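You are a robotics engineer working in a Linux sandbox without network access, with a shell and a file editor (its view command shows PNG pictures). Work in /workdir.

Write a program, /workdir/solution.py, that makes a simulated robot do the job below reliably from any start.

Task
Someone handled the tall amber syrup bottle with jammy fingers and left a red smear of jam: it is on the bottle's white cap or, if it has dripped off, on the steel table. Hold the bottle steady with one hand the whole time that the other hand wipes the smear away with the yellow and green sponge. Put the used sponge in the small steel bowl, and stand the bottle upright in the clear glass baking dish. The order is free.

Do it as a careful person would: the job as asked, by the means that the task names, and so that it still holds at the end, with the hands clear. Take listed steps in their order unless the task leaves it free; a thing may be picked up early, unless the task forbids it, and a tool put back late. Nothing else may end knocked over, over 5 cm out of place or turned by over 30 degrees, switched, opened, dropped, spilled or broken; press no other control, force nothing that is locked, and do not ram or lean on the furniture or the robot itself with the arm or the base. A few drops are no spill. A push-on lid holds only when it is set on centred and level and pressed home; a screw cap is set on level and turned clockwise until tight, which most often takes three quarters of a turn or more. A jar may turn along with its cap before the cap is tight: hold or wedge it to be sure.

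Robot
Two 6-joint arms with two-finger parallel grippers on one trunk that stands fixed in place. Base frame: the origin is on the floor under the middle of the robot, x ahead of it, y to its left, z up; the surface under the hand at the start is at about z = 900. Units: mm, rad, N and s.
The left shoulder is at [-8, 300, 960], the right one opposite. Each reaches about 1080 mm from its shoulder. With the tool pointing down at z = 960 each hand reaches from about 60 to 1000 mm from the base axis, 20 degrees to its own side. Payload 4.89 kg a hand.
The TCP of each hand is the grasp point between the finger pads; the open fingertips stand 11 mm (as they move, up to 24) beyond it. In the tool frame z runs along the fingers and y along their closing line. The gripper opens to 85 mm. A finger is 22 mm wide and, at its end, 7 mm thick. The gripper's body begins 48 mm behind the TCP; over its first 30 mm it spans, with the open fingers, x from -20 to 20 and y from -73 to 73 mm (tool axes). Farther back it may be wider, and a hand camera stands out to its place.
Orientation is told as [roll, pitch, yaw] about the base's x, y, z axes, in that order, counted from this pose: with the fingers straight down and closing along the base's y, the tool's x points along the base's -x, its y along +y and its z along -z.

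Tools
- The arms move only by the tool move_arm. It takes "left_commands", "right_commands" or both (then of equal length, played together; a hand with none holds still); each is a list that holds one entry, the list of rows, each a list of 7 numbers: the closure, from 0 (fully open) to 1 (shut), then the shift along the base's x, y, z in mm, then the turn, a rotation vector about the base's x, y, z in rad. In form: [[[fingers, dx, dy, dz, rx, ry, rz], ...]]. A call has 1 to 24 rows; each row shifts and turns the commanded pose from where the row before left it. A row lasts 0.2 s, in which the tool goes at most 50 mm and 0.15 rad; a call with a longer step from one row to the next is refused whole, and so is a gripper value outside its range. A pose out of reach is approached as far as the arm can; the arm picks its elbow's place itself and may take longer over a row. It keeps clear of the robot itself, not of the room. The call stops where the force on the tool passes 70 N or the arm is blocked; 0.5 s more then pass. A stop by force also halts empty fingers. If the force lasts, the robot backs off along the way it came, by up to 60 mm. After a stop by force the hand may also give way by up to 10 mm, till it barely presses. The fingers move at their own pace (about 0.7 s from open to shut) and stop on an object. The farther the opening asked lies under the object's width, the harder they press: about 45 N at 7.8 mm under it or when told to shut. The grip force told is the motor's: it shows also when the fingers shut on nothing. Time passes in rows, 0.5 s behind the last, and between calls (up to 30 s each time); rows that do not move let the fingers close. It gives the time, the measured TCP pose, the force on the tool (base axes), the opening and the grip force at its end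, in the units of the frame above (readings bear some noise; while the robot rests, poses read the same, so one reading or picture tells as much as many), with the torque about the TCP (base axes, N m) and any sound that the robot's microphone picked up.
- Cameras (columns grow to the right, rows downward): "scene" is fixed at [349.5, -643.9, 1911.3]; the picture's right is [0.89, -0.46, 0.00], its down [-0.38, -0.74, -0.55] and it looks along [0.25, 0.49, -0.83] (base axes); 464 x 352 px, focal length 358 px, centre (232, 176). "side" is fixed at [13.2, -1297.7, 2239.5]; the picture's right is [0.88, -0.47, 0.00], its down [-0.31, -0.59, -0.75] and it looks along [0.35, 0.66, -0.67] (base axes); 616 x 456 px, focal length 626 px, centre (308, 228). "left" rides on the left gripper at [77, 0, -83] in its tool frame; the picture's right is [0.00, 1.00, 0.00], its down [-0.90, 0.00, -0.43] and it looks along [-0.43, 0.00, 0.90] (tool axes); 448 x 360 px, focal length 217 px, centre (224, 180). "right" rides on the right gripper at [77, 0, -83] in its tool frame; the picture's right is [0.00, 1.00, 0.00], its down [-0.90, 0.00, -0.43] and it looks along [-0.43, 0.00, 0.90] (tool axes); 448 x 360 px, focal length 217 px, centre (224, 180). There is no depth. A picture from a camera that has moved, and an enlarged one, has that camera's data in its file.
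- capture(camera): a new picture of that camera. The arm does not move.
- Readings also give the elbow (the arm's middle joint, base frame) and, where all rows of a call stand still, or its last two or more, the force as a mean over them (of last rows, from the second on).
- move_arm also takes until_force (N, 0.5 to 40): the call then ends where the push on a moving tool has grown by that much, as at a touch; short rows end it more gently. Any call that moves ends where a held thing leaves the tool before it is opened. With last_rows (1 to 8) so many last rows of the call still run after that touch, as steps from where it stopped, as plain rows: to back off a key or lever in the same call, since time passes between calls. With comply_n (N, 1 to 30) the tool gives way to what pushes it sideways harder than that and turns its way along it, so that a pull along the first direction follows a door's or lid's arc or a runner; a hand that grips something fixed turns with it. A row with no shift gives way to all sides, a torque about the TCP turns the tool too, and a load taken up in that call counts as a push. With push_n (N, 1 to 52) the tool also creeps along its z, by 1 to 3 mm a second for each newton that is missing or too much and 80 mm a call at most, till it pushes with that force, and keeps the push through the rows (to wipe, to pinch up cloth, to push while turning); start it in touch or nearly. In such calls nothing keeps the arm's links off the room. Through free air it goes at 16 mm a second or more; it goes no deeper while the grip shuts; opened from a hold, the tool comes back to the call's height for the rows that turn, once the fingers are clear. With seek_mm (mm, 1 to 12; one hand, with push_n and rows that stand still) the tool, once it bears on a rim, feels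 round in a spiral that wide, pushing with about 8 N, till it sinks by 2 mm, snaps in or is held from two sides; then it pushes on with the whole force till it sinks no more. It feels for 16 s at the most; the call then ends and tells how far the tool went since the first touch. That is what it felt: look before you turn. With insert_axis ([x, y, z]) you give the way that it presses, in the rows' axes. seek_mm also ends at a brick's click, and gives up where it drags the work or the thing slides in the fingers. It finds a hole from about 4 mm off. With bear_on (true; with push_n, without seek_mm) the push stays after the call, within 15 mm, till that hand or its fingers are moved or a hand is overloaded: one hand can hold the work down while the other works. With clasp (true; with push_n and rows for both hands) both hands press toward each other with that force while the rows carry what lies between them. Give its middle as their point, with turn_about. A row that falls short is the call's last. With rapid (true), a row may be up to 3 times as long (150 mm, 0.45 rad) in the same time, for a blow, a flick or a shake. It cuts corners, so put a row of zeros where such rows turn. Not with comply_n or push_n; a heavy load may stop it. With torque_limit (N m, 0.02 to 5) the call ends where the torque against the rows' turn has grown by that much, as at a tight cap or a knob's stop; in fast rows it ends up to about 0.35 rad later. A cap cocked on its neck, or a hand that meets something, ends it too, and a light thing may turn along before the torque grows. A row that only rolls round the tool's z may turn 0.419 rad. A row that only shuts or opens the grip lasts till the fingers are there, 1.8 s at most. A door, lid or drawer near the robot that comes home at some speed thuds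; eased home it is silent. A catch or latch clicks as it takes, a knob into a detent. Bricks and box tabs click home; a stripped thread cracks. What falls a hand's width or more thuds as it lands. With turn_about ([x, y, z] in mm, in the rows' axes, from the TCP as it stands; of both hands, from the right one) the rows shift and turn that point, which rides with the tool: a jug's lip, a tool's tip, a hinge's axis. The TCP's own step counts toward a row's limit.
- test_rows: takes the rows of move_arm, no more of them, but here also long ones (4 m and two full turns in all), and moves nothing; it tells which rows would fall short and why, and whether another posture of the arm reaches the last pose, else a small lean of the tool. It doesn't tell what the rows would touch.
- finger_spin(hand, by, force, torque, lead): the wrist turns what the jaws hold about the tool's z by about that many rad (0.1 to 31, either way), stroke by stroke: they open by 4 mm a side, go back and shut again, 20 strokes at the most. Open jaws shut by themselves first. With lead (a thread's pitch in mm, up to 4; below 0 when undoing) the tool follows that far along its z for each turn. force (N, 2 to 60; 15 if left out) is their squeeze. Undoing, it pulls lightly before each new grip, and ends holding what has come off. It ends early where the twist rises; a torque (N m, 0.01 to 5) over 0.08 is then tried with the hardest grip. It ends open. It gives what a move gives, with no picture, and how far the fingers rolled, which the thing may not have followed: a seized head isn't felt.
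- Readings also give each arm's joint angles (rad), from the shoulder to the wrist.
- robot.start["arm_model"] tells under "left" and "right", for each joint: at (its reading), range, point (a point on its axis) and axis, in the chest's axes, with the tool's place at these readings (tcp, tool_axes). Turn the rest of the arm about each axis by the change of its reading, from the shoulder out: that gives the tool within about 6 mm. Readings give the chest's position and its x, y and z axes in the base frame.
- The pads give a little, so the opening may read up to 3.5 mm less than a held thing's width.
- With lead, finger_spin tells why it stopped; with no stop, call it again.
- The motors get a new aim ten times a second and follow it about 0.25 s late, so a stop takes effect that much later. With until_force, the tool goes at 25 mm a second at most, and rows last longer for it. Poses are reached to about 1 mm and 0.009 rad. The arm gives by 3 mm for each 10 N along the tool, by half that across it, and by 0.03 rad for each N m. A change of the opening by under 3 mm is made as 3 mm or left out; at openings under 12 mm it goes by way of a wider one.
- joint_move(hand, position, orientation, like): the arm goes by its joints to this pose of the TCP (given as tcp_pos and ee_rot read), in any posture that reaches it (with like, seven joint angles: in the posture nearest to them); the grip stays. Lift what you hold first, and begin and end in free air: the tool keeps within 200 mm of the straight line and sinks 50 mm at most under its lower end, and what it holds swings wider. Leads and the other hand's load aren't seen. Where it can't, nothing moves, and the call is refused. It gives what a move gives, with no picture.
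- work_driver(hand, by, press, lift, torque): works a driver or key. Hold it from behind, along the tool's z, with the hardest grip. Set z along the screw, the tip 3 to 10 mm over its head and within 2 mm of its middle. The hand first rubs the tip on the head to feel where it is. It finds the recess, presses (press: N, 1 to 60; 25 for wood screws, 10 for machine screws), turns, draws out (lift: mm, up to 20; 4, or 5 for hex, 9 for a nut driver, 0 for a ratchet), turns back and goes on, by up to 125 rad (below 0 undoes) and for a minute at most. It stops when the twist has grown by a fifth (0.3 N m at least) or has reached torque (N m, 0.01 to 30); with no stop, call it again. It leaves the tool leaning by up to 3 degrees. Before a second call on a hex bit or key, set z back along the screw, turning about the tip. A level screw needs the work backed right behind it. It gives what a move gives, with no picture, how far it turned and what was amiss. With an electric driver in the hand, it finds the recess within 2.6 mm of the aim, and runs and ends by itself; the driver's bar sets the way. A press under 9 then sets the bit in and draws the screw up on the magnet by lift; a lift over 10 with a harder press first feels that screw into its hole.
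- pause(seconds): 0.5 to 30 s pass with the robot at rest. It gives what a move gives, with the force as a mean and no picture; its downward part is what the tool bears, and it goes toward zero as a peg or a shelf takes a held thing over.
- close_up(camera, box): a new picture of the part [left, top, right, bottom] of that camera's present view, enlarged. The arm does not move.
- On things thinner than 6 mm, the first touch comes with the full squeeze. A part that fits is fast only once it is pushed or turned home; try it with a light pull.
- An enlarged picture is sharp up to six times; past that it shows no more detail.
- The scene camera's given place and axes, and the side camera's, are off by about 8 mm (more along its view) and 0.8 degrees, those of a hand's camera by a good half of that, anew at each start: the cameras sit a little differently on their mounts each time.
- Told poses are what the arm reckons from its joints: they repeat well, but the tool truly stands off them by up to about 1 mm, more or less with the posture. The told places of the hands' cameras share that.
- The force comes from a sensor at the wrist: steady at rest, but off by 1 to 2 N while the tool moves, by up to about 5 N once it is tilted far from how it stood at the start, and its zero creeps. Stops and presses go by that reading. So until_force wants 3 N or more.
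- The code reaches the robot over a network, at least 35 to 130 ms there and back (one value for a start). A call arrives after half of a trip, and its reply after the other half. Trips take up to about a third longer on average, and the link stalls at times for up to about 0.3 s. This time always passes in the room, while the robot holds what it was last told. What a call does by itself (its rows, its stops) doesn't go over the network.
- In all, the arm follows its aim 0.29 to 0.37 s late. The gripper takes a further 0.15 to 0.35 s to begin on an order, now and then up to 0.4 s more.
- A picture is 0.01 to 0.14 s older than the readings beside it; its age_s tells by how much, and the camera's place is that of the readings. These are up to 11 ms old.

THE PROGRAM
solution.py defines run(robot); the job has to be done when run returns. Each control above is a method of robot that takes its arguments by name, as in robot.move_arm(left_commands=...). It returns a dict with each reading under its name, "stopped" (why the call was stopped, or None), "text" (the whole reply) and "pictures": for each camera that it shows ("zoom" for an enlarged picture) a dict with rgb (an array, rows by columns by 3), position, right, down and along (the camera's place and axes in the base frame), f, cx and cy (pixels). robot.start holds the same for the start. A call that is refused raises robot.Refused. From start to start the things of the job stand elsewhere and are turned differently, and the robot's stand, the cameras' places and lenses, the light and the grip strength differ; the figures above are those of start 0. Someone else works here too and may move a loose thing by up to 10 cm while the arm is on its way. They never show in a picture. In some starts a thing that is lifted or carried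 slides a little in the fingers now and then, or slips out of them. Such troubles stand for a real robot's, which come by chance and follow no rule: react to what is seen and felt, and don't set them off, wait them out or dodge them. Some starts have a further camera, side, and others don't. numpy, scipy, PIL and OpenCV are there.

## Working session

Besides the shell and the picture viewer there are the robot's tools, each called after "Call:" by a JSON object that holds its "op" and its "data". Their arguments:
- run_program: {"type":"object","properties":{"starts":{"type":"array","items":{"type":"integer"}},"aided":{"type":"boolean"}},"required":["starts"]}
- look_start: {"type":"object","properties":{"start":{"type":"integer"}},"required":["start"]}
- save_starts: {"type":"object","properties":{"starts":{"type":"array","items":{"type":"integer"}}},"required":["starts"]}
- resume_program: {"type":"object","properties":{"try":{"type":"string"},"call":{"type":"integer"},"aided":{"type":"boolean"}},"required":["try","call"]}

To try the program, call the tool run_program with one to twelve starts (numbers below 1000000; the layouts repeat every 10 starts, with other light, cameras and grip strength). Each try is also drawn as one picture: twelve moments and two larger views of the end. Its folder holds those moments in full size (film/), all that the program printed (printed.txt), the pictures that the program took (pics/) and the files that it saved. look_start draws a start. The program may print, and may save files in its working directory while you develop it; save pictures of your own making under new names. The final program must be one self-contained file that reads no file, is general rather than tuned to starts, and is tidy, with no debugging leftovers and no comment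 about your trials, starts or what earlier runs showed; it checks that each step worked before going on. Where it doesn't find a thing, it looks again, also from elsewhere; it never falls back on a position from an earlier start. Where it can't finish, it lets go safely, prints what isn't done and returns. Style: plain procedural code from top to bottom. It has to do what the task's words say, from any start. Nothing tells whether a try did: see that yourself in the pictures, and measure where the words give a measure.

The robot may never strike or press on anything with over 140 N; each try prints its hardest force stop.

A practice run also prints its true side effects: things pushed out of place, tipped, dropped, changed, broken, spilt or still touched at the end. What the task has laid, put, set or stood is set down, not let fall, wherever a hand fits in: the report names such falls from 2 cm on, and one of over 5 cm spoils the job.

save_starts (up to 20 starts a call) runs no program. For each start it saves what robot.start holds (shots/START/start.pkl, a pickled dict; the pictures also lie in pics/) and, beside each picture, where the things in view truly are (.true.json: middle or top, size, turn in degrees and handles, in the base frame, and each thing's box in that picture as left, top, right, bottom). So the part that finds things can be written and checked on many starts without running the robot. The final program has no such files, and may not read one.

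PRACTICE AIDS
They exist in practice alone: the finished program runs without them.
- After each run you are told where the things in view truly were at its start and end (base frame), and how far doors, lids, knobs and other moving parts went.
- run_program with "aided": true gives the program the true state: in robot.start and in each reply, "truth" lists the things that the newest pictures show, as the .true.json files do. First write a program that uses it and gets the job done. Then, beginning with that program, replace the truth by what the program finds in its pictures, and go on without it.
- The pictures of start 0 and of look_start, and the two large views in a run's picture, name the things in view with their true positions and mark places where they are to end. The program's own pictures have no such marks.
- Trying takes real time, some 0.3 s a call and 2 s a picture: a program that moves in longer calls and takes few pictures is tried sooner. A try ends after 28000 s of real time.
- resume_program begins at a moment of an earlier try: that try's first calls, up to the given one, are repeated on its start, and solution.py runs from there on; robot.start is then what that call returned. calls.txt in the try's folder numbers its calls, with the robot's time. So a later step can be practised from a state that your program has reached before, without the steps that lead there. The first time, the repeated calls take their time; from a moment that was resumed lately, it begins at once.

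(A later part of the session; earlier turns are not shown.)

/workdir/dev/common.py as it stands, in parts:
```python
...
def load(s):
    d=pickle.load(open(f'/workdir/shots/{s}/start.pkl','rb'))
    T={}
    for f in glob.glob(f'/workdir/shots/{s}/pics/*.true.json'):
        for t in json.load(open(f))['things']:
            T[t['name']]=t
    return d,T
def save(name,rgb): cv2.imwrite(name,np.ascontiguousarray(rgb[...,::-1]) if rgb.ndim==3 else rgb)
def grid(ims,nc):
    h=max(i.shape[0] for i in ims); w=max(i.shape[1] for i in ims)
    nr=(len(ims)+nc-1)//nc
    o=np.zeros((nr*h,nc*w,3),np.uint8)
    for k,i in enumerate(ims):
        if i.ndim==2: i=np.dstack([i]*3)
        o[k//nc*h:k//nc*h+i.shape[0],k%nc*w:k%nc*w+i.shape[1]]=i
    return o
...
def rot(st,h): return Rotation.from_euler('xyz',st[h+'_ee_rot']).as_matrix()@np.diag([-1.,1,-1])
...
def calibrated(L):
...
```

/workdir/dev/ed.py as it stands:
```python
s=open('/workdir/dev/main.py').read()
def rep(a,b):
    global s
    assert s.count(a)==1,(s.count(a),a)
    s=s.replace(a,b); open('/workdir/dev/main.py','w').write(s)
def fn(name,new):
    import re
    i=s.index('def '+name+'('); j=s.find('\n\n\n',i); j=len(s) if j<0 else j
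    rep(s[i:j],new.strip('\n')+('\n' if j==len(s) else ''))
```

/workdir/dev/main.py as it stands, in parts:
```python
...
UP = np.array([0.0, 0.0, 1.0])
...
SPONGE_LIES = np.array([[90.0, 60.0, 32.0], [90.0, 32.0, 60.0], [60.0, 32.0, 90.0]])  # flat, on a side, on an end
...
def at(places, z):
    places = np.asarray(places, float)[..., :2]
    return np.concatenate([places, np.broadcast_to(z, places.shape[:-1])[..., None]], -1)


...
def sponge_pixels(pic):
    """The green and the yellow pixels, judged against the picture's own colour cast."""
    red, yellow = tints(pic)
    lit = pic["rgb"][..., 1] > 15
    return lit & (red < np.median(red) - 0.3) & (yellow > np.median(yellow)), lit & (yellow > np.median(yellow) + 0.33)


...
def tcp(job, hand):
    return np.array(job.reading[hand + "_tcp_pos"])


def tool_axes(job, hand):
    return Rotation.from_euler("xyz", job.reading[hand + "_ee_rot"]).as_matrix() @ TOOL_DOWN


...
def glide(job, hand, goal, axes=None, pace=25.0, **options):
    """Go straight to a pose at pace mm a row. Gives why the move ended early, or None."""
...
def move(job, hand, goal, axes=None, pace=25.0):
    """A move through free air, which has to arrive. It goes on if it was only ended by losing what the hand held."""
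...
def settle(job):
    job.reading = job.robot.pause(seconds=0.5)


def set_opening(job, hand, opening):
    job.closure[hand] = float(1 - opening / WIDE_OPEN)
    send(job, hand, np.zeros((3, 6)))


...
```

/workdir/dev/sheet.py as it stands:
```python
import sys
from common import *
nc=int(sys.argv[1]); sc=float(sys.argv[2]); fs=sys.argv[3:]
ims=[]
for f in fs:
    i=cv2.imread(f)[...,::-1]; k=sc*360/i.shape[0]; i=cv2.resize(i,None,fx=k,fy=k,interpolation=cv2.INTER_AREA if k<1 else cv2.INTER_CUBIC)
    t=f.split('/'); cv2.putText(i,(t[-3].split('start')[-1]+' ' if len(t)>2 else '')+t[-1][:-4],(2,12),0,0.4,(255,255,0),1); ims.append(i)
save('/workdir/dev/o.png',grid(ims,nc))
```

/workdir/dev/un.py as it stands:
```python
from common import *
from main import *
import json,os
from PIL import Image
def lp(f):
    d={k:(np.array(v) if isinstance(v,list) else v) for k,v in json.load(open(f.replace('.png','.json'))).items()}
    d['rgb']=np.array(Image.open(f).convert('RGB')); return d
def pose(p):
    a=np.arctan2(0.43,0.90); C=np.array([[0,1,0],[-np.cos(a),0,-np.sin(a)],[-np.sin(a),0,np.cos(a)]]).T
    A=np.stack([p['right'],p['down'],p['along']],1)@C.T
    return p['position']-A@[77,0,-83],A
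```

View /workdir/runs/020_start9/film.png

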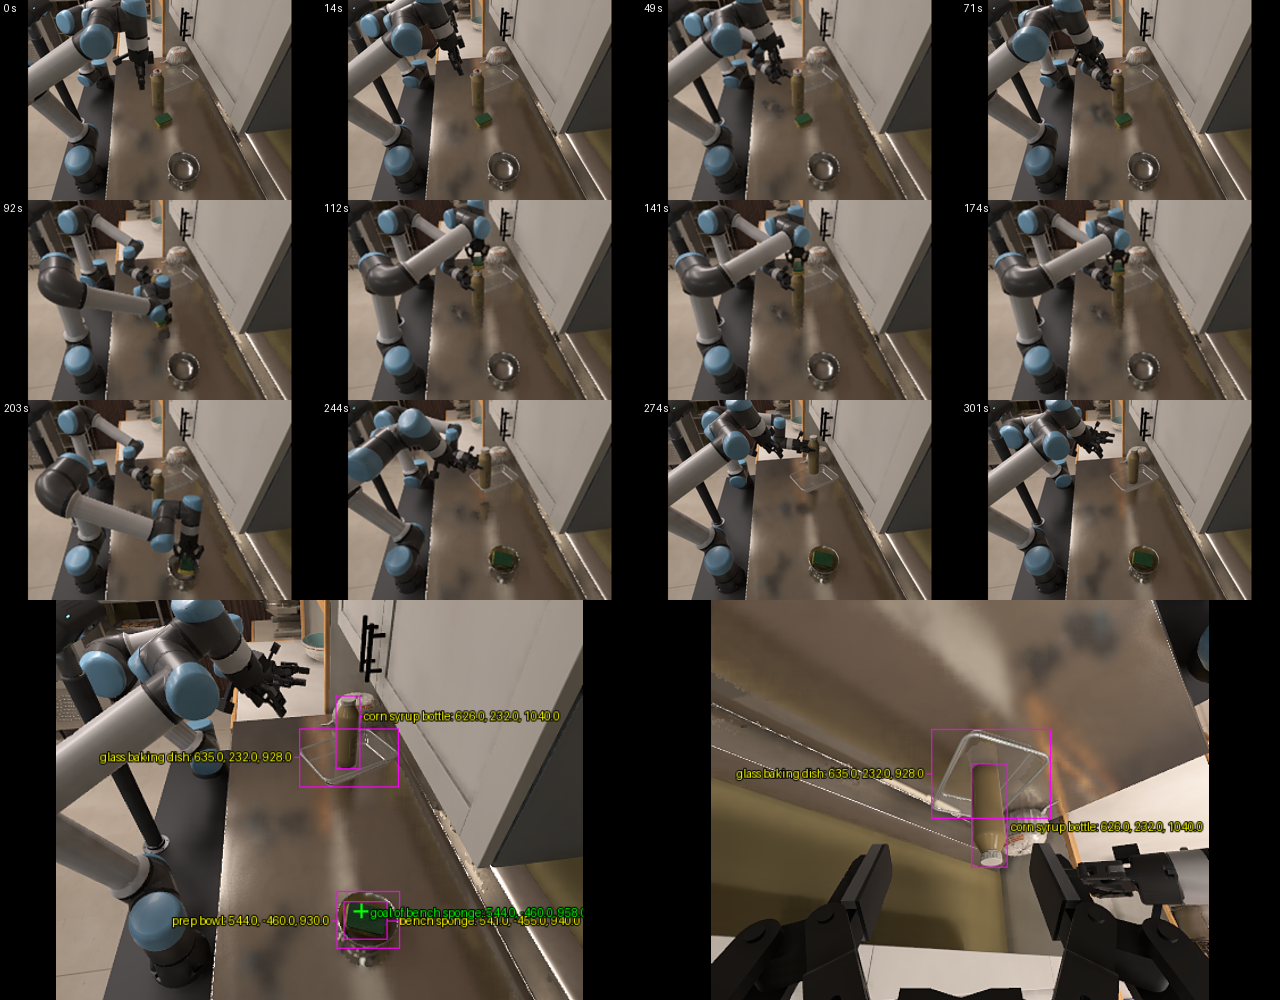

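```bash
cd /workdir/dev && python3 - <<'E'
from un import *
ims=[]
for r in ('020_start9','019_start9','020_start5','020_start0'):
    P=[p for p in calibrated(pickle.load(open(f'/workdir/runs/{r}/log.pkl','rb'))) if p['tag']=='stow_sponge']
    print(r,P[-1]['T']['sponge'],P[-1]['st']['right_ee_rot'], rot(P[-1]['st'],'right')[:,2]*100)
    ims+=[P[-2]['rgb'],P[-1]['rgb']]
save('o.png',cv2.resize(grid(ims[0::2]+ims[1::2],4),None,fx=0.85,fy=0.85))
E
cd ..; for r in runs/020_* runs/019_* runs/015_*; do echo $r $(grep -B1 -A4 "set_opening r" $r/log.txt | tail -6 | grep -v fit_ | sed 's/stopped in row.*now//' | cut -c1-110 | tr '\n' '|'); done
```

```text
020_start9 {'name': 'bench sponge', 'centre': [536.0, -500.0, 982.0], 'corners': [[577.0, -463.0, 988.0], [522.0, -448.0, 973.0], [495.0, -537.0, 977.0], [551.0, -553.0, 991.0]], 'top_z': 1015.0} [-0.012, 0.348, 1.297] [ -8.1 -33.2 -94. ]
019_start9 {'name': 'bench sponge', 'centre': [534.0, -498.0, 940.0], 'corners': [[572.0, -459.0, 943.0], [514.0, -447.0, 944.0], [496.0, -538.0, 938.0], [554.0, -550.0, 937.0]], 'top_z': 965.0} [-0.012, 0.344, 1.299] [ -7.9 -32.8 -94.1]
020_start5 {'name': 'bench sponge', 'centre': [670.0, -481.0, 939.0], 'corners': [[716.0, -510.0, 949.0], [716.0, -450.0, 948.0], [625.0, -452.0, 928.0], [626.0, -511.0, 929.0]], 'top_z': 957.0} [0.0, 0.0, 0.003] [   0.    0. -100.]
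020_start0 {'name': 'bench sponge', 'centre': [526.0, -462.0, 938.0], 'corners': [[571.0, -491.0, 949.0], [571.0, -431.0, 948.0], [481.0, -432.0, 943.0], [481.0, -492.0, 929.0]], 'top_z': 957.0} [0.001, -0.005, -0.002] [   0.5    0.1 -100. ]
runs/020_start0 202.9 lay_sponge r [524.8, -462.5, 949.2] [-0.6, -0.4, 1.2] 42.0 7.1 []|204.8 set_opening r - [524.8, -462.5, 949.3] [-0.9, -0.2, -1.0] 71.9 0.1 []|206.4 lay_sponge r - [524.6, -462.6, 1015.5] [0.1, -0.5, -1.2] 71.9 0.1 []| __pycache__ dev pics runs shots solution.py start0 sponge -> [526.0, -462.0, 938.0] rel [1, 0, -77]| __pycache__ dev pics runs shots solution.py start0 bowl -> [526.0, -461.0, 930.0] 0| __pycache__ dev pics runs shots solution.py start0 drawer -> [458.0, -540.0, 751.0] |
runs/020_start16 203.3 lay_sponge r [569.5, -302.3, 949.2] [1.4, 0.1, 1.6] 41.6 7.5 []|205.2 set_opening r - [569.5, -302.3, 949.3] [0.2, 0.0, -0.5] 72.3 0.1 []|206.9 lay_sponge r - [569.2, -303.2, 1015.5] [0.1, -0.2, -0.7] 72.3 0.1 []| __pycache__ dev pics runs shots solution.py start0 sponge -> [572.0, -302.0, 938.0] rel [3, 1, -77]|
runs/020_start2 202.9 lay_sponge r [741.7, -434.3, 948.9] [0.5, 0.1, 2.3] 42.0 7.1 []|204.9 set_opening r - [741.5, -434.2, 948.7] [0.2, -0.1, 0.2] 72.0 0.0 []|206.6 lay_sponge r - [741.5, -434.0, 1015.6] [0.2, 0.0, -0.4] 72.0 0.1 []| __pycache__ dev pics runs shots solution.py start0 sponge -> [744.0, -435.0, 937.0] rel [2, -1, -78]|
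runs/020_start3 204.4 lay_sponge r [845.5, -215.9, 950.1] [0.5, 0.0, 1.7] 42.2 6.4 []|206.4 set_opening r - [845.4, -216.0, 949.9] [0.5, 0.0, 0.0] 72.2 0.0 []|208.1 lay_sponge r - [844.4, -215.3, 1014.7] [0.0, 0.1, -0.4] 72.2 0.0 []| __pycache__ dev pics runs shots solution.py start0 sponge -> [847.0, -216.0, 938.0] rel [3, -1, -77]| __pycache__ dev pics runs shots solution.py start0 bowl -> [847.0, -218.0, 930.0] 0|
runs/020_start4 203.8 lay_sponge r [730.0, -260.5, 946.8] [-0.6, 0.0, 2.0] 42.0 7.7 []|205.5 set_opening r - [730.1, -260.4, 946.0] [0.0, 0.6, 0.1] 71.9 0.1 []|207.2 lay_sponge r - [728.3, -259.8, 1015.3] [0.0, 0.6, -0.3] 71.9 0.1 []| __pycache__ dev pics runs shots solution.py start0 sponge -> [730.0, -261.0, 937.0] rel [2, -1, -78]|
runs/020_start5 211.9 lay_sponge r [668.2, -481.5, 952.9] [0.7, -0.3, 1.8] 42.0 6.5 []|213.8 set_opening r - [668.4, -481.5, 951.9] [0.3, -0.4, 0.2] 72.0 0.1 []|215.4 lay_sponge r - [667.7, -480.4, 1015.9] [0.4, -0.7, -0.4] 72.0 0.1 []| __pycache__ dev pics runs shots solution.py start0 sponge -> [670.0, -481.0, 939.0] rel [2, -1, -77]|
runs/020_start7 217.9 lay_sponge r [762.6, -268.5, 949.6] [0.1, -0.5, 2.4] 42.9 6.8 []|219.9 set_opening r - [762.5, -268.6, 949.4] [0.0, -0.2, 0.4] 72.8 0.0 []|221.8 lay_sponge r - [760.6, -267.5, 1014.9] [0.0, -0.2, -0.6] 72.8 0.1 []| __pycache__ dev pics runs shots solution.py start0 sponge -> [765.0, -269.0, 938.0] rel [4, -1, -77]|
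runs/020_start9 213.1 lay_sponge r [530.5, -490.8, 951.1] [-0.5, -2.2, 2.4] 42.8 6.7 []|214.9 set_opening r - [530.5, -490.6, 950.2] [-1.1, -1.4, 0.6] 72.0 0.0 []|216.7 lay_sponge r - [530.6, -490.7, 1015.8] [-0.9, -1.2, 0.9] 72.0 0.0 []| __pycache__ dev pics runs shots solution.py start0 sponge -> [536.0, -500.0, 982.0] rel [5, -9, -34]|
runs/019_start0 190.4 lay_sponge r [527.3, -459.2, 952.7] [0.1, -0.4, 0.9] 41.6 7.0 []|192.3 set_opening r - [526.3, -459.0, 952.3] [0.3, 0.0, -0.4] 71.5 0.1 []|193.9 lay_sponge r - [526.7, -459.1, 1015.7] [-0.3, -0.2, -0.3] 71.5 0.0 []| __pycache__ dev pics runs shots solution.py start0 sponge -> [528.0, -460.0, 938.0] rel [1, -1, -77]| __pycache__ dev pics runs shots solution.py start0 drawer -> [458.0, -540.0, 751.0] | __pycache__ dev pics runs shots solution.py start0 drawer -> [456.0, -541.0, 585.0] |
runs/019_start1 193.5 lay_sponge r [743.5, -155.7, 949.3] [0.6, -0.5, 1.0] 41.9 7.4 []|195.4 set_opening r - [743.4, -155.7, 949.0] [0.5, -1.0, -1.2] 72.0 0.1 []|197.1 lay_sponge r - [743.2, -155.7, 1015.1] [0.5, -0.2, -1.2] 72.0 0.1 []| __pycache__ dev pics runs shots solution.py start0 sponge -> [744.0, -156.0, 938.0] rel [1, 0, -77]|
runs/019_start15 188.9 lay_sponge r [667.6, -480.2, 953.4] [1.1, -0.2, 1.3] 42.4 6.0 []|190.5 set_opening r - [667.6, -479.9, 952.4] [0.2, 0.3, -0.5] 72.4 0.0 []|192.1 lay_sponge r - [667.5, -481.0, 1014.6] [0.0, 0.3, -0.3] 72.4 0.0 []| __pycache__ dev pics runs shots solution.py start0 sponge -> [670.0, -480.0, 939.0] rel [2, 1, -76]| __pycache__ dev pics runs shots solution.py start0 bowl -> [670.0, -480.0, 930.0] 0|
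runs/019_start16 240.8 lay_sponge r [570.0, -303.5, 947.5] [0.8, 0.2, 2.6] 41.6 7.3 []|242.7 set_opening r - [570.1, -303.5, 947.0] [0.2, 0.1, -0.2] 72.3 0.1 []|244.4 lay_sponge r - [570.0, -303.4, 1014.2] [0.1, 0.2, -0.3] 72.3 0.2 []| __pycache__ dev pics runs shots solution.py start0 sponge -> [572.0, -303.0, 938.0] rel [2, 0, -76]|
runs/019_start2 203.5 lay_sponge r [742.9, -433.2, 951.8] [0.3, -0.2, 2.2] 42.0 7.0 []|205.4 set_opening r - [742.7, -433.0, 951.1] [0.3, -0.1, 0.2] 72.0 0.1 []|207.2 lay_sponge r - [742.0, -433.8, 1015.5] [0.3, -0.1, 0.0] 72.0 0.0 []| __pycache__ dev pics runs shots solution.py start0 sponge -> [744.0, -434.0, 938.0] rel [2, 0, -77]|
runs/019_start3 303.4 lay_sponge r [846.2, -217.2, 951.2] [0.6, 0.2, 1.6] 42.2 7.2 []|305.4 set_opening r - [846.2, -217.0, 950.2] [-0.3, 0.4, 0.1] 72.2 0.1 []|307.1 lay_sponge r - [846.2, -216.0, 1014.9] [0.5, -0.2, -0.6] 72.2 0.1 []| __pycache__ dev pics runs shots solution.py start0 sponge -> [848.0, -217.0, 939.0] rel [2, -1, -76]|
runs/019_start4 247.4 lay_sponge r [728.7, -261.1, 950.1] [0.1, 0.9, 2.0] 41.6 6.9 []|249.3 set_opening r - [728.5, -260.8, 949.1] [0.1, 1.0, -0.3] 72.8 0.1 []|251.1 lay_sponge r - [727.3, -261.3, 1015.7] [-0.1, 1.3, -0.8] 72.8 0.0 []| __pycache__ dev pics runs shots solution.py start0 sponge -> [729.0, -261.0, 938.0] rel [2, 0, -78]|
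runs/019_start5 244.3 lay_sponge r [668.4, -480.3, 950.9] [0.3, -0.1, 1.8] 42.0 6.6 []|246.2 set_opening r - [668.1, -480.4, 950.2] [0.1, 0.1, 0.4] 72.0 0.1 []|247.8 lay_sponge r - [668.2, -480.4, 1015.7] [0.2, -0.7, -0.5] 72.0 0.0 []| __pycache__ dev pics runs shots solution.py start0 sponge -> [669.0, -480.0, 938.0] rel [1, 0, -78]| __pycache__ dev pics runs shots solution.py start0 bowl -> [670.0, -480.0, 930.0] 0|
runs/019_start6 227.0 lay_sponge r [569.3, -303.7, 948.6] [0.5, 0.0, 2.1] 42.0 7.4 []|228.8 set_opening r - [569.4, -303.7, 948.6] [0.2, 0.2, 0.0] 72.0 0.1 []|230.5 lay_sponge r - [568.6, -304.2, 1015.3] [0.2, -0.2, -0.9] 72.0 0.0 []| __pycache__ dev pics runs shots solution.py start0 sponge -> [572.0, -303.0, 938.0] rel [3, 1, -77]|
runs/019_start7 313.1 lay_sponge r [761.8, -267.5, 951.6] [0.6, -0.5, 1.5] 42.9 7.3 []|315.1 set_opening r - [761.9, -267.4, 951.8] [-0.5, -0.5, -0.3] 72.8 0.1 []|317.0 lay_sponge r - [762.0, -267.6, 1013.8] [-0.6, -0.8, -0.5] 72.8 0.1 []| __pycache__ dev pics runs shots solution.py start0 sponge -> [764.0, -268.0, 938.0] rel [2, 0, -76]|
runs/019_start8 211.3 lay_sponge r [794.8, -324.3, 951.7] [0.7, -0.4, 2.6] 41.0 7.6 []|213.1 set_opening r - [794.1, -324.3, 950.9] [0.3, -0.9, 0.3] 72.4 0.0 []|214.8 lay_sponge r - [794.7, -323.6, 1015.7] [0.3, 0.1, -0.5] 72.4 0.1 []| __pycache__ dev pics runs shots solution.py start0 sponge -> [798.0, -325.0, 937.0] rel [3, -1, -78]|
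runs/019_start9 229.9 lay_sponge r [532.3, -489.9, 953.4] [-0.2, -1.9, 2.4] 42.8 7.0 []|231.7 set_opening r - [532.5, -489.3, 952.9] [0.0, -1.5, 1.1] 72.8 0.0 []|233.6 lay_sponge r - [531.8, -489.2, 1015.5] [-0.4, -0.9, 0.0] 72.8 0.1 []| __pycache__ dev pics runs shots solution.py start0 sponge -> [534.0, -498.0, 940.0] rel [2, -9, -75]|
runs/015_start101 191.4 lay_sponge r [742.3, -157.2, 949.3] [0.1, -1.4, 3.3] 41.9 7.0 []|193.4 set_opening r - [741.7, -157.6, 949.0] [0.1, -1.3, 1.3] 72.0 0.1 []|195.1 lay_sponge r - [741.3, -156.9, 1013.5] [-0.5, -1.1, 0.7] 72.0 0.1 []| __pycache__ dev pics runs shots solution.py start0 sponge -> [744.0, -158.0, 937.0] rel [3, -1, -76]|
runs/015_start102 201.5 lay_sponge r [742.9, -433.7, 950.3] [1.0, -0.1, 1.8] 41.5 7.4 []|203.5 set_opening r - [742.8, -433.6, 950.4] [0.6, 0.1, -0.6] 72.4 0.0 []|205.3 lay_sponge r - [741.8, -433.4, 1014.5] [1.1, -0.5, 0.3] 72.4 0.1 []| __pycache__ dev pics runs shots solution.py start0 sponge -> [744.0, -434.0, 938.0] rel [2, -1, -76]|
runs/015_start103 177.9 lay_sponge r [847.2, -219.6, 951.2] [0.1, -0.2, 1.5] 41.6 7.2 []|179.7 set_opening r - [847.1, -219.5, 950.2] [0.1, 0.3, -0.1] 71.6 0.0 []|181.3 lay_sponge r - [845.9, -219.3, 1013.9] [0.7, 0.4, -0.2] 71.6 0.0 []| __pycache__ dev pics runs shots solution.py start0 sponge -> [849.0, -219.0, 938.0] rel [3, 0, -76]|
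runs/015_start104 199.4 lay_sponge r [731.6, -261.0, 950.4] [-0.6, 0.2, 2.3] 42.0 6.9 []|201.2 set_opening r - [731.5, -260.9, 949.6] [0.2, 0.7, 0.4] 72.0 0.1 []|202.9 lay_sponge r - [730.2, -260.8, 1014.8] [-0.3, 0.3, -0.2] 72.0 0.0 []| __pycache__ dev pics runs shots solution.py start0 sponge -> [730.0, -261.0, 937.0] rel [0, 0, -78]|
runs/015_start105 199.8 lay_sponge r [668.1, -480.6, 949.1] [0.8, -0.1, 1.5] 42.1 7.6 []|201.7 set_opening r - [667.9, -480.6, 948.9] [0.3, -0.2, -0.5] 72.0 0.0 []|203.4 lay_sponge r - [667.9, -480.7, 1014.1] [0.2, -0.4, -0.6] 72.0 0.0 []| __pycache__ dev pics runs shots solution.py start0 sponge -> [670.0, -481.0, 938.0] rel [2, 0, -76]| __pycache__ dev pics runs shots solution.py start0 bowl -> [670.0, -480.0, 930.0] 0|
runs/015_start106 202.5 lay_sponge r [572.6, -301.3, 947.8] [-0.3, -0.4, 1.4] 42.0 7.4 []|204.2 set_opening r - [572.7, -301.3, 946.6] [-0.2, -0.1, -0.5] 72.0 0.0 []|205.8 lay_sponge r - [572.0, -301.2, 1014.9] [0.3, 0.0, -0.9] 72.0 0.1 []| __pycache__ dev pics runs shots solution.py start0 sponge -> [572.0, -302.0, 937.0] rel [0, -1, -78]|
runs/015_start107 197.4 lay_sponge r - [763.2, -266.9, 946.1] [-0.4, -0.1, 3.1] 43.0 6.9 []|199.1 set_opening r - [763.0, -266.5, 945.3] [-0.8, 0.3, 0.4] 72.1 0.1 []|200.8 lay_sponge r - [762.9, -266.8, 1015.9] [-0.4, -0.4, -0.6] 72.1 0.1 []| __pycache__ dev pics runs shots solution.py start0 sponge -> [766.0, -269.0, 938.0] rel [3, -2, -78]|
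runs/015_start108 189.9 lay_sponge r [794.6, -324.2, 947.6] [0.8, -1.1, 1.3] 43.2 6.9 []|191.8 set_opening r - [794.5, -324.2, 947.8] [0.1, -0.7, -0.6] 72.4 0.1 []|193.5 lay_sponge r - [795.7, -324.6, 1014.9] [0.4, -1.0, -0.3] 72.4 0.0 []| __pycache__ dev pics runs shots solution.py start0 sponge -> [797.0, -325.0, 937.0] rel [1, 0, -78]|
runs/015_start109 200.6 lay_sponge r [536.0, -486.6, 951.9] [0.0, -1.1, 2.1] 42.3 7.2 []|202.5 set_opening r - [535.8, -486.7, 951.4] [0.0, -0.3, 0.3] 72.4 0.1 []|204.2 lay_sponge r - [535.6, -486.6, 1015.6] [0.4, -0.4, -0.1] 72.4 0.0 []| __pycache__ dev pics runs shots solution.py start0 sponge -> [535.0, -494.0, 940.0] rel [-1, -7, -75]| __pycache__ dev pics runs shots solution.py start0 bowl -> [536.0, -492.0, 930.0] 0|
runs/015_start110 192.0 lay_sponge r [525.1, -463.8, 948.4] [1.1, -0.1, 2.1] 42.0 7.5 []|193.8 set_opening r - [525.1, -463.6, 947.4] [1.0, -0.4, 0.5] 72.0 0.1 []|195.6 lay_sponge r - [524.4, -463.5, 1014.0] [0.5, -1.0, -1.1] 72.0 0.0 []| __pycache__ dev pics runs shots solution.py start0 sponge -> [527.0, -462.0, 938.0] rel [3, 2, -76]|
runs/015_start117 197.1 lay_sponge r [764.8, -267.1, 949.6] [0.0, 0.0, 3.2] 42.5 6.5 []|198.8 set_opening r - [764.7, -267.2, 948.3] [-0.4, 0.0, 1.0] 72.5 0.1 []|200.5 lay_sponge r - [764.0, -266.7, 1015.4] [0.1, 0.5, 0.4] 72.5 0.0 []| __pycache__ dev pics runs shots solution.py start0 sponge -> [766.0, -269.0, 938.0] rel [2, -2, -77]|
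runs/015_start119 197.1 lay_sponge r [538.5, -490.6, 952.9] [0.6, 0.2, 3.5] 41.2 7.1 []|198.8 set_opening r - [538.5, -489.4, 951.8] [0.9, 0.3, 1.4] 71.9 0.0 []|200.6 lay_sponge r - [537.2, -489.5, 1015.5] [1.0, 0.6, 1.4] 71.9 0.0 []| __pycache__ dev pics runs shots solution.py start0 sponge -> [537.0, -495.0, 940.0] rel [0, -6, -76]| __pycache__ dev pics runs shots solution.py start0 bowl -> [536.0, -491.0, 930.0] 0|
```

View /workdir/dev/o.png

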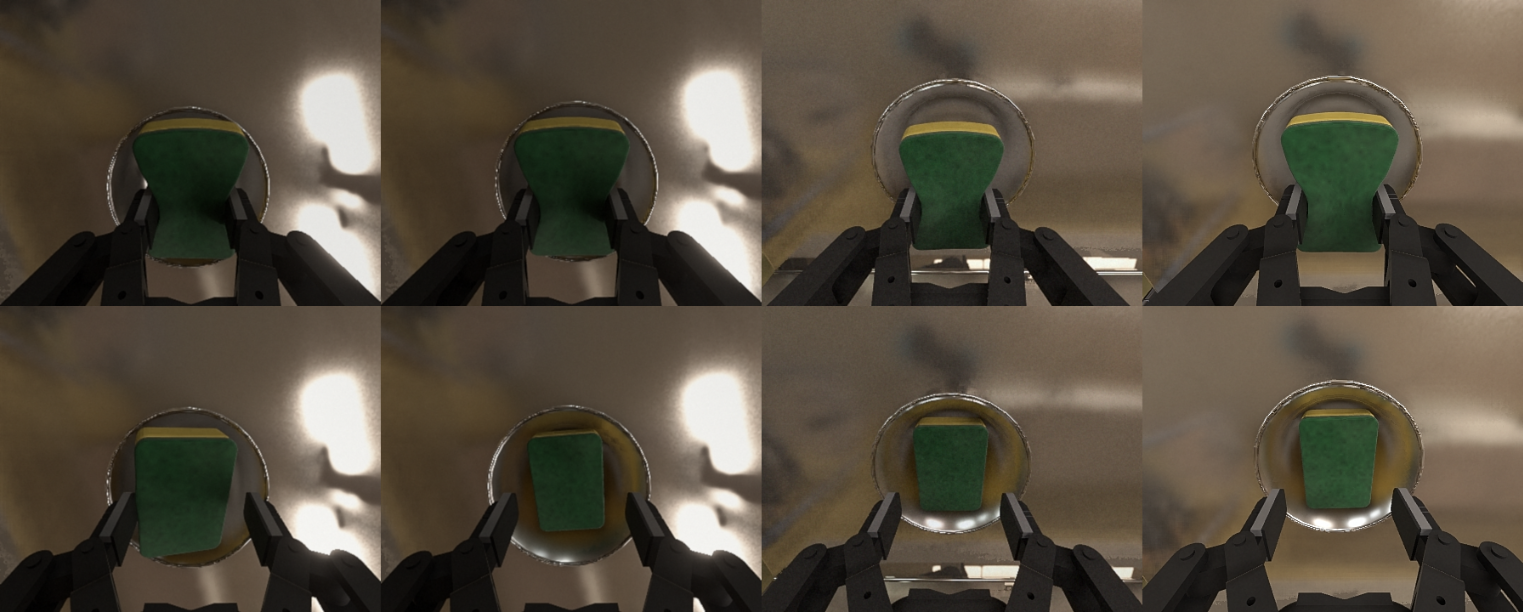

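```bash
cd /workdir && grep -n -E " (20[5-9]|21[0-9])\.[0-9] s" runs/020_start9/calls.txt; cat > dev/x1.py <<'E'

def _show(job,tag):
    settle(job); r=job.robot.capture(camera='right'); p=r['pictures']['right']
    T={t['name'].split()[-1]:t for t in r['truth']}
    print(tag,tcp(job,'right'),job.reading['right_opening'],job.reading['right_contact_force'],'sponge',T['sponge']['centre'],'top',T['sponge']['top_z'],'bowl',T.get('bowl',{}).get('centre'),'green',sponge_pixels(p)[0].sum())
def _job(robot,c):
    return SimpleNamespace(robot=robot, reading=robot.start, closure={"left": 1.0, "right": 1-c/85}, camera_error={'right':np.zeros(3)})
E
cat > dev/x2.py <<'E'
def run(robot):
    job=_job(robot,40.2); _show(job,'touch')
    set_opening(job,'right',72); _show(job,'open')
    low=tcp(job,'right')
    move(job,'right',np.array([530.8,-490.5,1015.3]),pace=15); _show(job,'up')
    job.reading=robot.pause(seconds=5); _show(job,'wait')
    move(job,'right',low+[0,0,20],pace=8); _show(job,'down20')
    set_opening(job,'right',85); _show(job,'open85')
    move(job,'right',low+[0,0,40],pace=8); _show(job,'up40')
    move(job,'right',low+[0,0,65],pace=8); _show(job,'up65')
E
cat dev/main.py dev/x1.py dev/x2.py > solution.py
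```

```text
101:101 205.9 s move_arm
102:102 207.1 s pause
103:103 207.2 s capture
104:104 208.6 s move_arm
105:105 213.1 s move_arm
106:106 214.9 s move_arm
107:107 216.7 s move_arm
108:108 217.8 s pause
109:109 218.0 s capture
```

Call:
{"op": "resume_program", "data": {"try": "020_start9", "call": 105, "aided": true}}

```text
start 9: the program ran to its end; ended at 240 s after 23 calls; force stops 0; side effects: syrup jug is still touched; bench sponge is still touched; picture: runs/021_start9/film.png
truly, at the start (base frame, mm): corn syrup bottle middle [478.0, -14.0, 1037.0], turned 34.0 degrees; bench sponge middle [490.0, -166.0, 916.0]; prep bowl middle [535.0, -495.0, 930.0], turned 49.0 degrees; glass baking dish middle [635.0, 232.0, 928.0], turned -158.0 degrees
truly, at the end (base frame, mm): corn syrup bottle middle [478.0, -14.0, 1037.0], turned 34.0 degrees; bench sponge middle [542.0, -500.0, 987.0]; prep bowl middle [535.0, -494.0, 930.0], turned 49.0 degrees; glass baking dish middle [635.0, 232.0, 928.0], turned -158.0 degrees
truly, parts that move: wall cabinet right door turns from 0 (shut) to 100 (open) degrees: 0 at the start, 0 to 0 on the way, 0 at the end
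touch [ 530.7 -490.6  951.4] 42.8 [-0.5, -1.8, 2.5] sponge [529.0, -498.0, 935.0] top 963.0 bowl [535.0, -494.0, 930.0] green 15832
open [ 530.7 -490.8  950.2] 72.0 [-0.1, -1.5, 0.2] sponge [531.0, -498.0, 941.0] top 970.0 bowl [535.0, -494.0, 930.0] green 22058
up [ 531.1 -489.7 1015.6] 72.0 [-0.2, -0.5, 0.2] sponge [536.0, -499.0, 983.0] top 1015.0 bowl [535.0, -494.0, 930.0] green 14422
wait [ 531.1 -489.7 1015.7] 72.0 [-0.2, -0.5, -0.2] sponge [536.0, -499.0, 983.0] top 1015.0 bowl [535.0, -494.0, 930.0] green 14427
down20 [ 530.2 -490.8  970.3] 72.0 [-0.2, -0.9, 0.9] sponge [535.0, -500.0, 940.0] top 971.0 bowl [535.0, -494.0, 930.0] green 15249
open85 [ 530.2 -490.8  970.2] 84.8 [-0.5, -0.9, 0.8] sponge [541.0, -501.0, 944.0] top 975.0 bowl [535.0, -494.0, 930.0] green 16236
up40 [ 530.6 -490.9  990.4] 84.8 [-0.9, -0.6, 0.9] sponge [542.0, -500.0, 962.0] top 994.0 bowl [535.0, -494.0, 930.0] green 15647
up65 [ 530.5 -491.1 1014.6] 84.8 [0.0, -0.8, 0.6] sponge [542.0, -500.0, 987.0] top 1019.0 bowl [535.0, -494.0, 930.0] green 15613
```

```bash
cd /workdir && cat > dev/x2.py <<'E'
def run(robot):
    job=_job(robot,40.2)
    z=lambda: robot.close_up(camera='right',box=[110,160,340,320])
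    z()
    set_opening(job,'right',72); _show(job,'open'); z()
    low=tcp(job,'right')
    move(job,'right',low+[0,0,15],pace=15); _show(job,'up15'); z()
    move(job,'right',low+[0,0,38],pace=15); _show(job,'up38'); z()
    move(job,'right',low+[0,0,65],pace=15); _show(job,'up'); z()
    print(glide(job,'right',low+[0,0,0],pace=4,until_force=3)); _show(job,'down'); z()
    set_opening(job,'right',50); _show(job,'close'); z()
    set_opening(job,'right',80); _show(job,'open80'); z()
    move(job,'right',low+[0,0,65],pace=8); _show(job,'up65'); z()
E
cat dev/main.py dev/x1.py dev/x2.py > solution.py
```

```text
(no output)
```

Call:
{"op": "resume_program", "data": {"try": "020_start9", "call": 105, "aided": true}}

```text
start 9: the program ran to its end; ended at 241 s after 33 calls; force stops 0; side effects: syrup jug is still touched; picture: runs/022_start9/film.png
truly, at the start (base frame, mm): corn syrup bottle middle [478.0, -14.0, 1037.0], turned 34.0 degrees; bench sponge middle [490.0, -166.0, 916.0]; prep bowl middle [535.0, -495.0, 930.0], turned 49.0 degrees; glass baking dish middle [635.0, 232.0, 928.0], turned -158.0 degrees
truly, at the end (base frame, mm): corn syrup bottle middle [478.0, -14.0, 1037.0], turned 34.0 degrees; bench sponge middle [532.0, -498.0, 941.0]; prep bowl middle [535.0, -494.0, 930.0], turned 49.0 degrees; glass baking dish middle [635.0, 232.0, 928.0], turned -158.0 degrees
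open [ 530.7 -490.8  950.3] 72.0 [-0.8, -0.8, 0.6] sponge [531.0, -498.0, 941.0] top 970.0 bowl [535.0, -494.0, 930.0] green 22093
up15 [ 530.6 -490.6  965.1] 72.0 [-0.2, -1.0, 0.9] sponge [532.0, -499.0, 942.0] top 970.0 bowl [535.0, -494.0, 930.0] green 17220
up38 [ 530.7 -490.9  988.8] 72.0 [-0.6, -0.6, 0.0] sponge [536.0, -500.0, 956.0] top 989.0 bowl [535.0, -494.0, 930.0] green 14357
up [ 530.8 -490.9 1014.9] 72.0 [-0.2, -1.0, 0.1] sponge [536.0, -500.0, 983.0] top 1015.0 bowl [535.0, -494.0, 930.0] green 14436
None
down [ 531.6 -490.9  950.4] 72.0 [-0.5, -0.7, 1.3] sponge [532.0, -498.0, 941.0] top 967.0 bowl [535.0, -494.0, 930.0] green 22336
close [ 531.7 -490.8  950.6] 52.0 [-0.3, -0.7, 2.0] sponge [530.0, -498.0, 938.0] top 966.0 bowl [535.0, -494.0, 930.0] green 18927
open80 [ 531.7 -490.8  950.6] 80.0 [-0.4, -0.8, 1.4] sponge [532.0, -498.0, 941.0] top 968.0 bowl [535.0, -494.0, 930.0] green 22160
up65 [ 530.4 -490.7 1015.6] 80.0 [-0.3, -0.7, 0.6] sponge [532.0, -498.0, 941.0] top 968.0 bowl [535.0, -494.0, 930.0] green 8774
```

```bash
cd /workdir/dev && python3 sheet.py 3 1 $(ls ../runs/022_start9/pics/*zoom.png | tail -9)
```

```text
(no output)
```

View /workdir/dev/o.png

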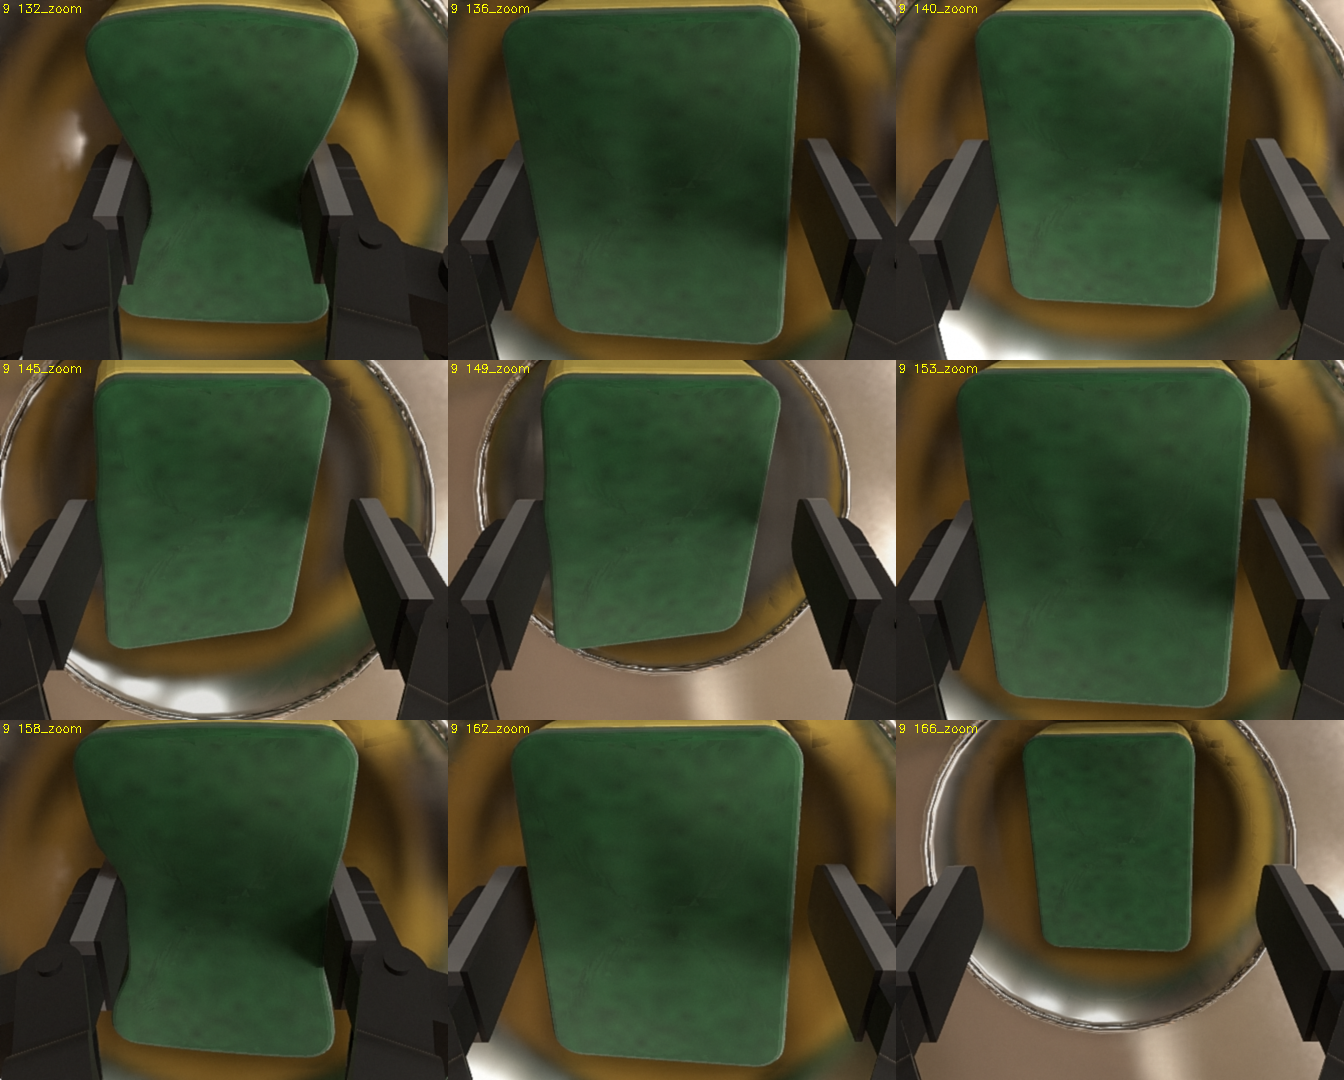

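```bash
cd /workdir/dev && python3 - <<'E'
from ed import *
fn('lay_sponge','''
def release_sponge(job):
    """Open the fingers and draw them up. A sponge that clings to one doesn't shrink in the picture, and is put back."""
    low, width = tcp(job, "right"), job.sponge_size[1]
    for again in range(4):
        if again:
            glide(job, "right", low, pace=4, until_force=3)
            set_opening(job, "right", 0.8 * width)
        set_opening(job, "right", width + 22)
        areas = []
        for rise in (30, 45):
            move(job, "right", low + rise * UP, pace=8)
            areas.append(sponge_pixels(look(job, "right"))[0].mean())
        if areas[1] < max(0.92 * areas[0], 0.02):
            return
    raise RuntimeError("the sponge clings to a finger")


def lay_sponge(job, floor):
    """Lower the sponge till it bears on something, let it go if that is this floor, and raise the hand."""
    here = tcp(job, "right")
    glide(job, "right", at(here, floor + job.hang - 14), pace=4, until_force=3)
    if tcp(job, "right")[2] < floor + job.hang + 12 + 30 * np.hypot(*tool_axes(job, "right")[:2, 2]):
        job.sponge = here[:2]
        release_sponge(job)
    move(job, "right", here, pace=15)
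''')
E
cd ..; cat > dev/x2.py <<'E'
def run(robot):
    job=_job(robot,40.2); job.sponge_size=SPONGE_LIES[0]
    g=globals(); so=g['set_opening']; lk=g['look']; n=[0]
    def set_opening(job,hand,o):
        n[0]+=1; so(job,hand,72 if n[0]==1 else o)
    def look(job,c):
        _show(job,'look'); return lk(job,c)
    g['set_opening']=set_opening; g['look']=look
    release_sponge(job)
    move(job,'right',at(tcp(job,'right'),1015),pace=15); _show(job,'end')
E
cat dev/main.py dev/x1.py dev/x2.py > solution.py
```

```text
(no output)
```

Call:
{"op": "resume_program", "data": {"try": "020_start9", "call": 105, "aided": true}}

```text
start 9: the program ran to its end; ended at 241 s after 27 calls; force stops 0; side effects: syrup jug is still touched; picture: runs/023_start9/film.png
truly, at the start (base frame, mm): corn syrup bottle middle [478.0, -14.0, 1037.0], turned 34.0 degrees; bench sponge middle [490.0, -166.0, 916.0]; prep bowl middle [535.0, -495.0, 930.0], turned 49.0 degrees; glass baking dish middle [635.0, 232.0, 928.0], turned -158.0 degrees
truly, at the end (base frame, mm): corn syrup bottle middle [478.0, -14.0, 1037.0], turned 34.0 degrees; bench sponge middle [531.0, -498.0, 940.0]; prep bowl middle [534.0, -494.0, 930.0], turned 49.0 degrees; glass baking dish middle [635.0, 232.0, 928.0], turned -158.0 degrees
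look [ 530.6 -490.6  981.1] 72.0 [-0.5, -1.2, 0.4] sponge [536.0, -500.0, 948.0] top 981.0 bowl [535.0, -494.0, 930.0] green 14247
look [ 530.6 -490.8  996.8] 72.0 [-0.7, -0.9, -0.1] sponge [536.0, -500.0, 964.0] top 997.0 bowl [535.0, -494.0, 930.0] green 14483
look [ 530.6 -491.1  980.7] 82.0 [-0.2, -1.1, 0.9] sponge [531.0, -498.0, 940.0] top 967.0 bowl [534.0, -494.0, 930.0] green 13629
look [ 530.6 -490.3  996.2] 82.0 [-0.3, -0.8, 1.3] sponge [531.0, -498.0, 940.0] top 967.0 bowl [534.0, -494.0, 930.0] green 11077
end [ 531.  -490.8 1015. ] 82.0 [0.0, -1.0, 0.9] sponge [531.0, -498.0, 940.0] top 967.0 bowl [534.0, -494.0, 930.0] green 8851
```

```bash
cd /workdir && sed -i 's/72 if n\[0\]==1 else o/o/' dev/x2.py && cat dev/main.py dev/x1.py dev/x2.py > solution.py
```

```text
(no output)
```

Call:
{"op": "resume_program", "data": {"try": "020_start9", "call": 105, "aided": true}}

```text
start 9: the program ran to its end; ended at 226 s after 14 calls; force stops 0; side effects: syrup jug is still touched; picture: runs/024_start9/film.png
truly, at the start (base frame, mm): corn syrup bottle middle [478.0, -14.0, 1037.0], turned 34.0 degrees; bench sponge middle [490.0, -166.0, 916.0]; prep bowl middle [535.0, -495.0, 930.0], turned 49.0 degrees; glass baking dish middle [635.0, 232.0, 928.0], turned -158.0 degrees
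truly, at the end (base frame, mm): corn syrup bottle middle [478.0, -14.0, 1037.0], turned 34.0 degrees; bench sponge middle [531.0, -498.0, 941.0]; prep bowl middle [535.0, -494.0, 930.0], turned 49.0 degrees; glass baking dish middle [635.0, 232.0, 928.0], turned -158.0 degrees
look [ 530.7 -490.7  981.2] 82.0 [-0.6, -1.3, 0.6] sponge [531.0, -498.0, 941.0] top 970.0 bowl [535.0, -494.0, 930.0] green 13371
look [ 530.5 -490.8  996.2] 82.0 [-0.4, -0.5, -0.2] sponge [531.0, -498.0, 941.0] top 970.0 bowl [535.0, -494.0, 930.0] green 10985
end [ 530.6 -490.8 1014.9] 82.0 [-0.2, -0.7, 0.0] sponge [531.0, -498.0, 941.0] top 970.0 bowl [535.0, -494.0, 930.0] green 8756
```

```bash
cd /workdir && cp dev/main.py solution.py && cp dev/main.py dev/main_v3.py && python3 -m py_compile solution.py
```

```text
(no output)
```

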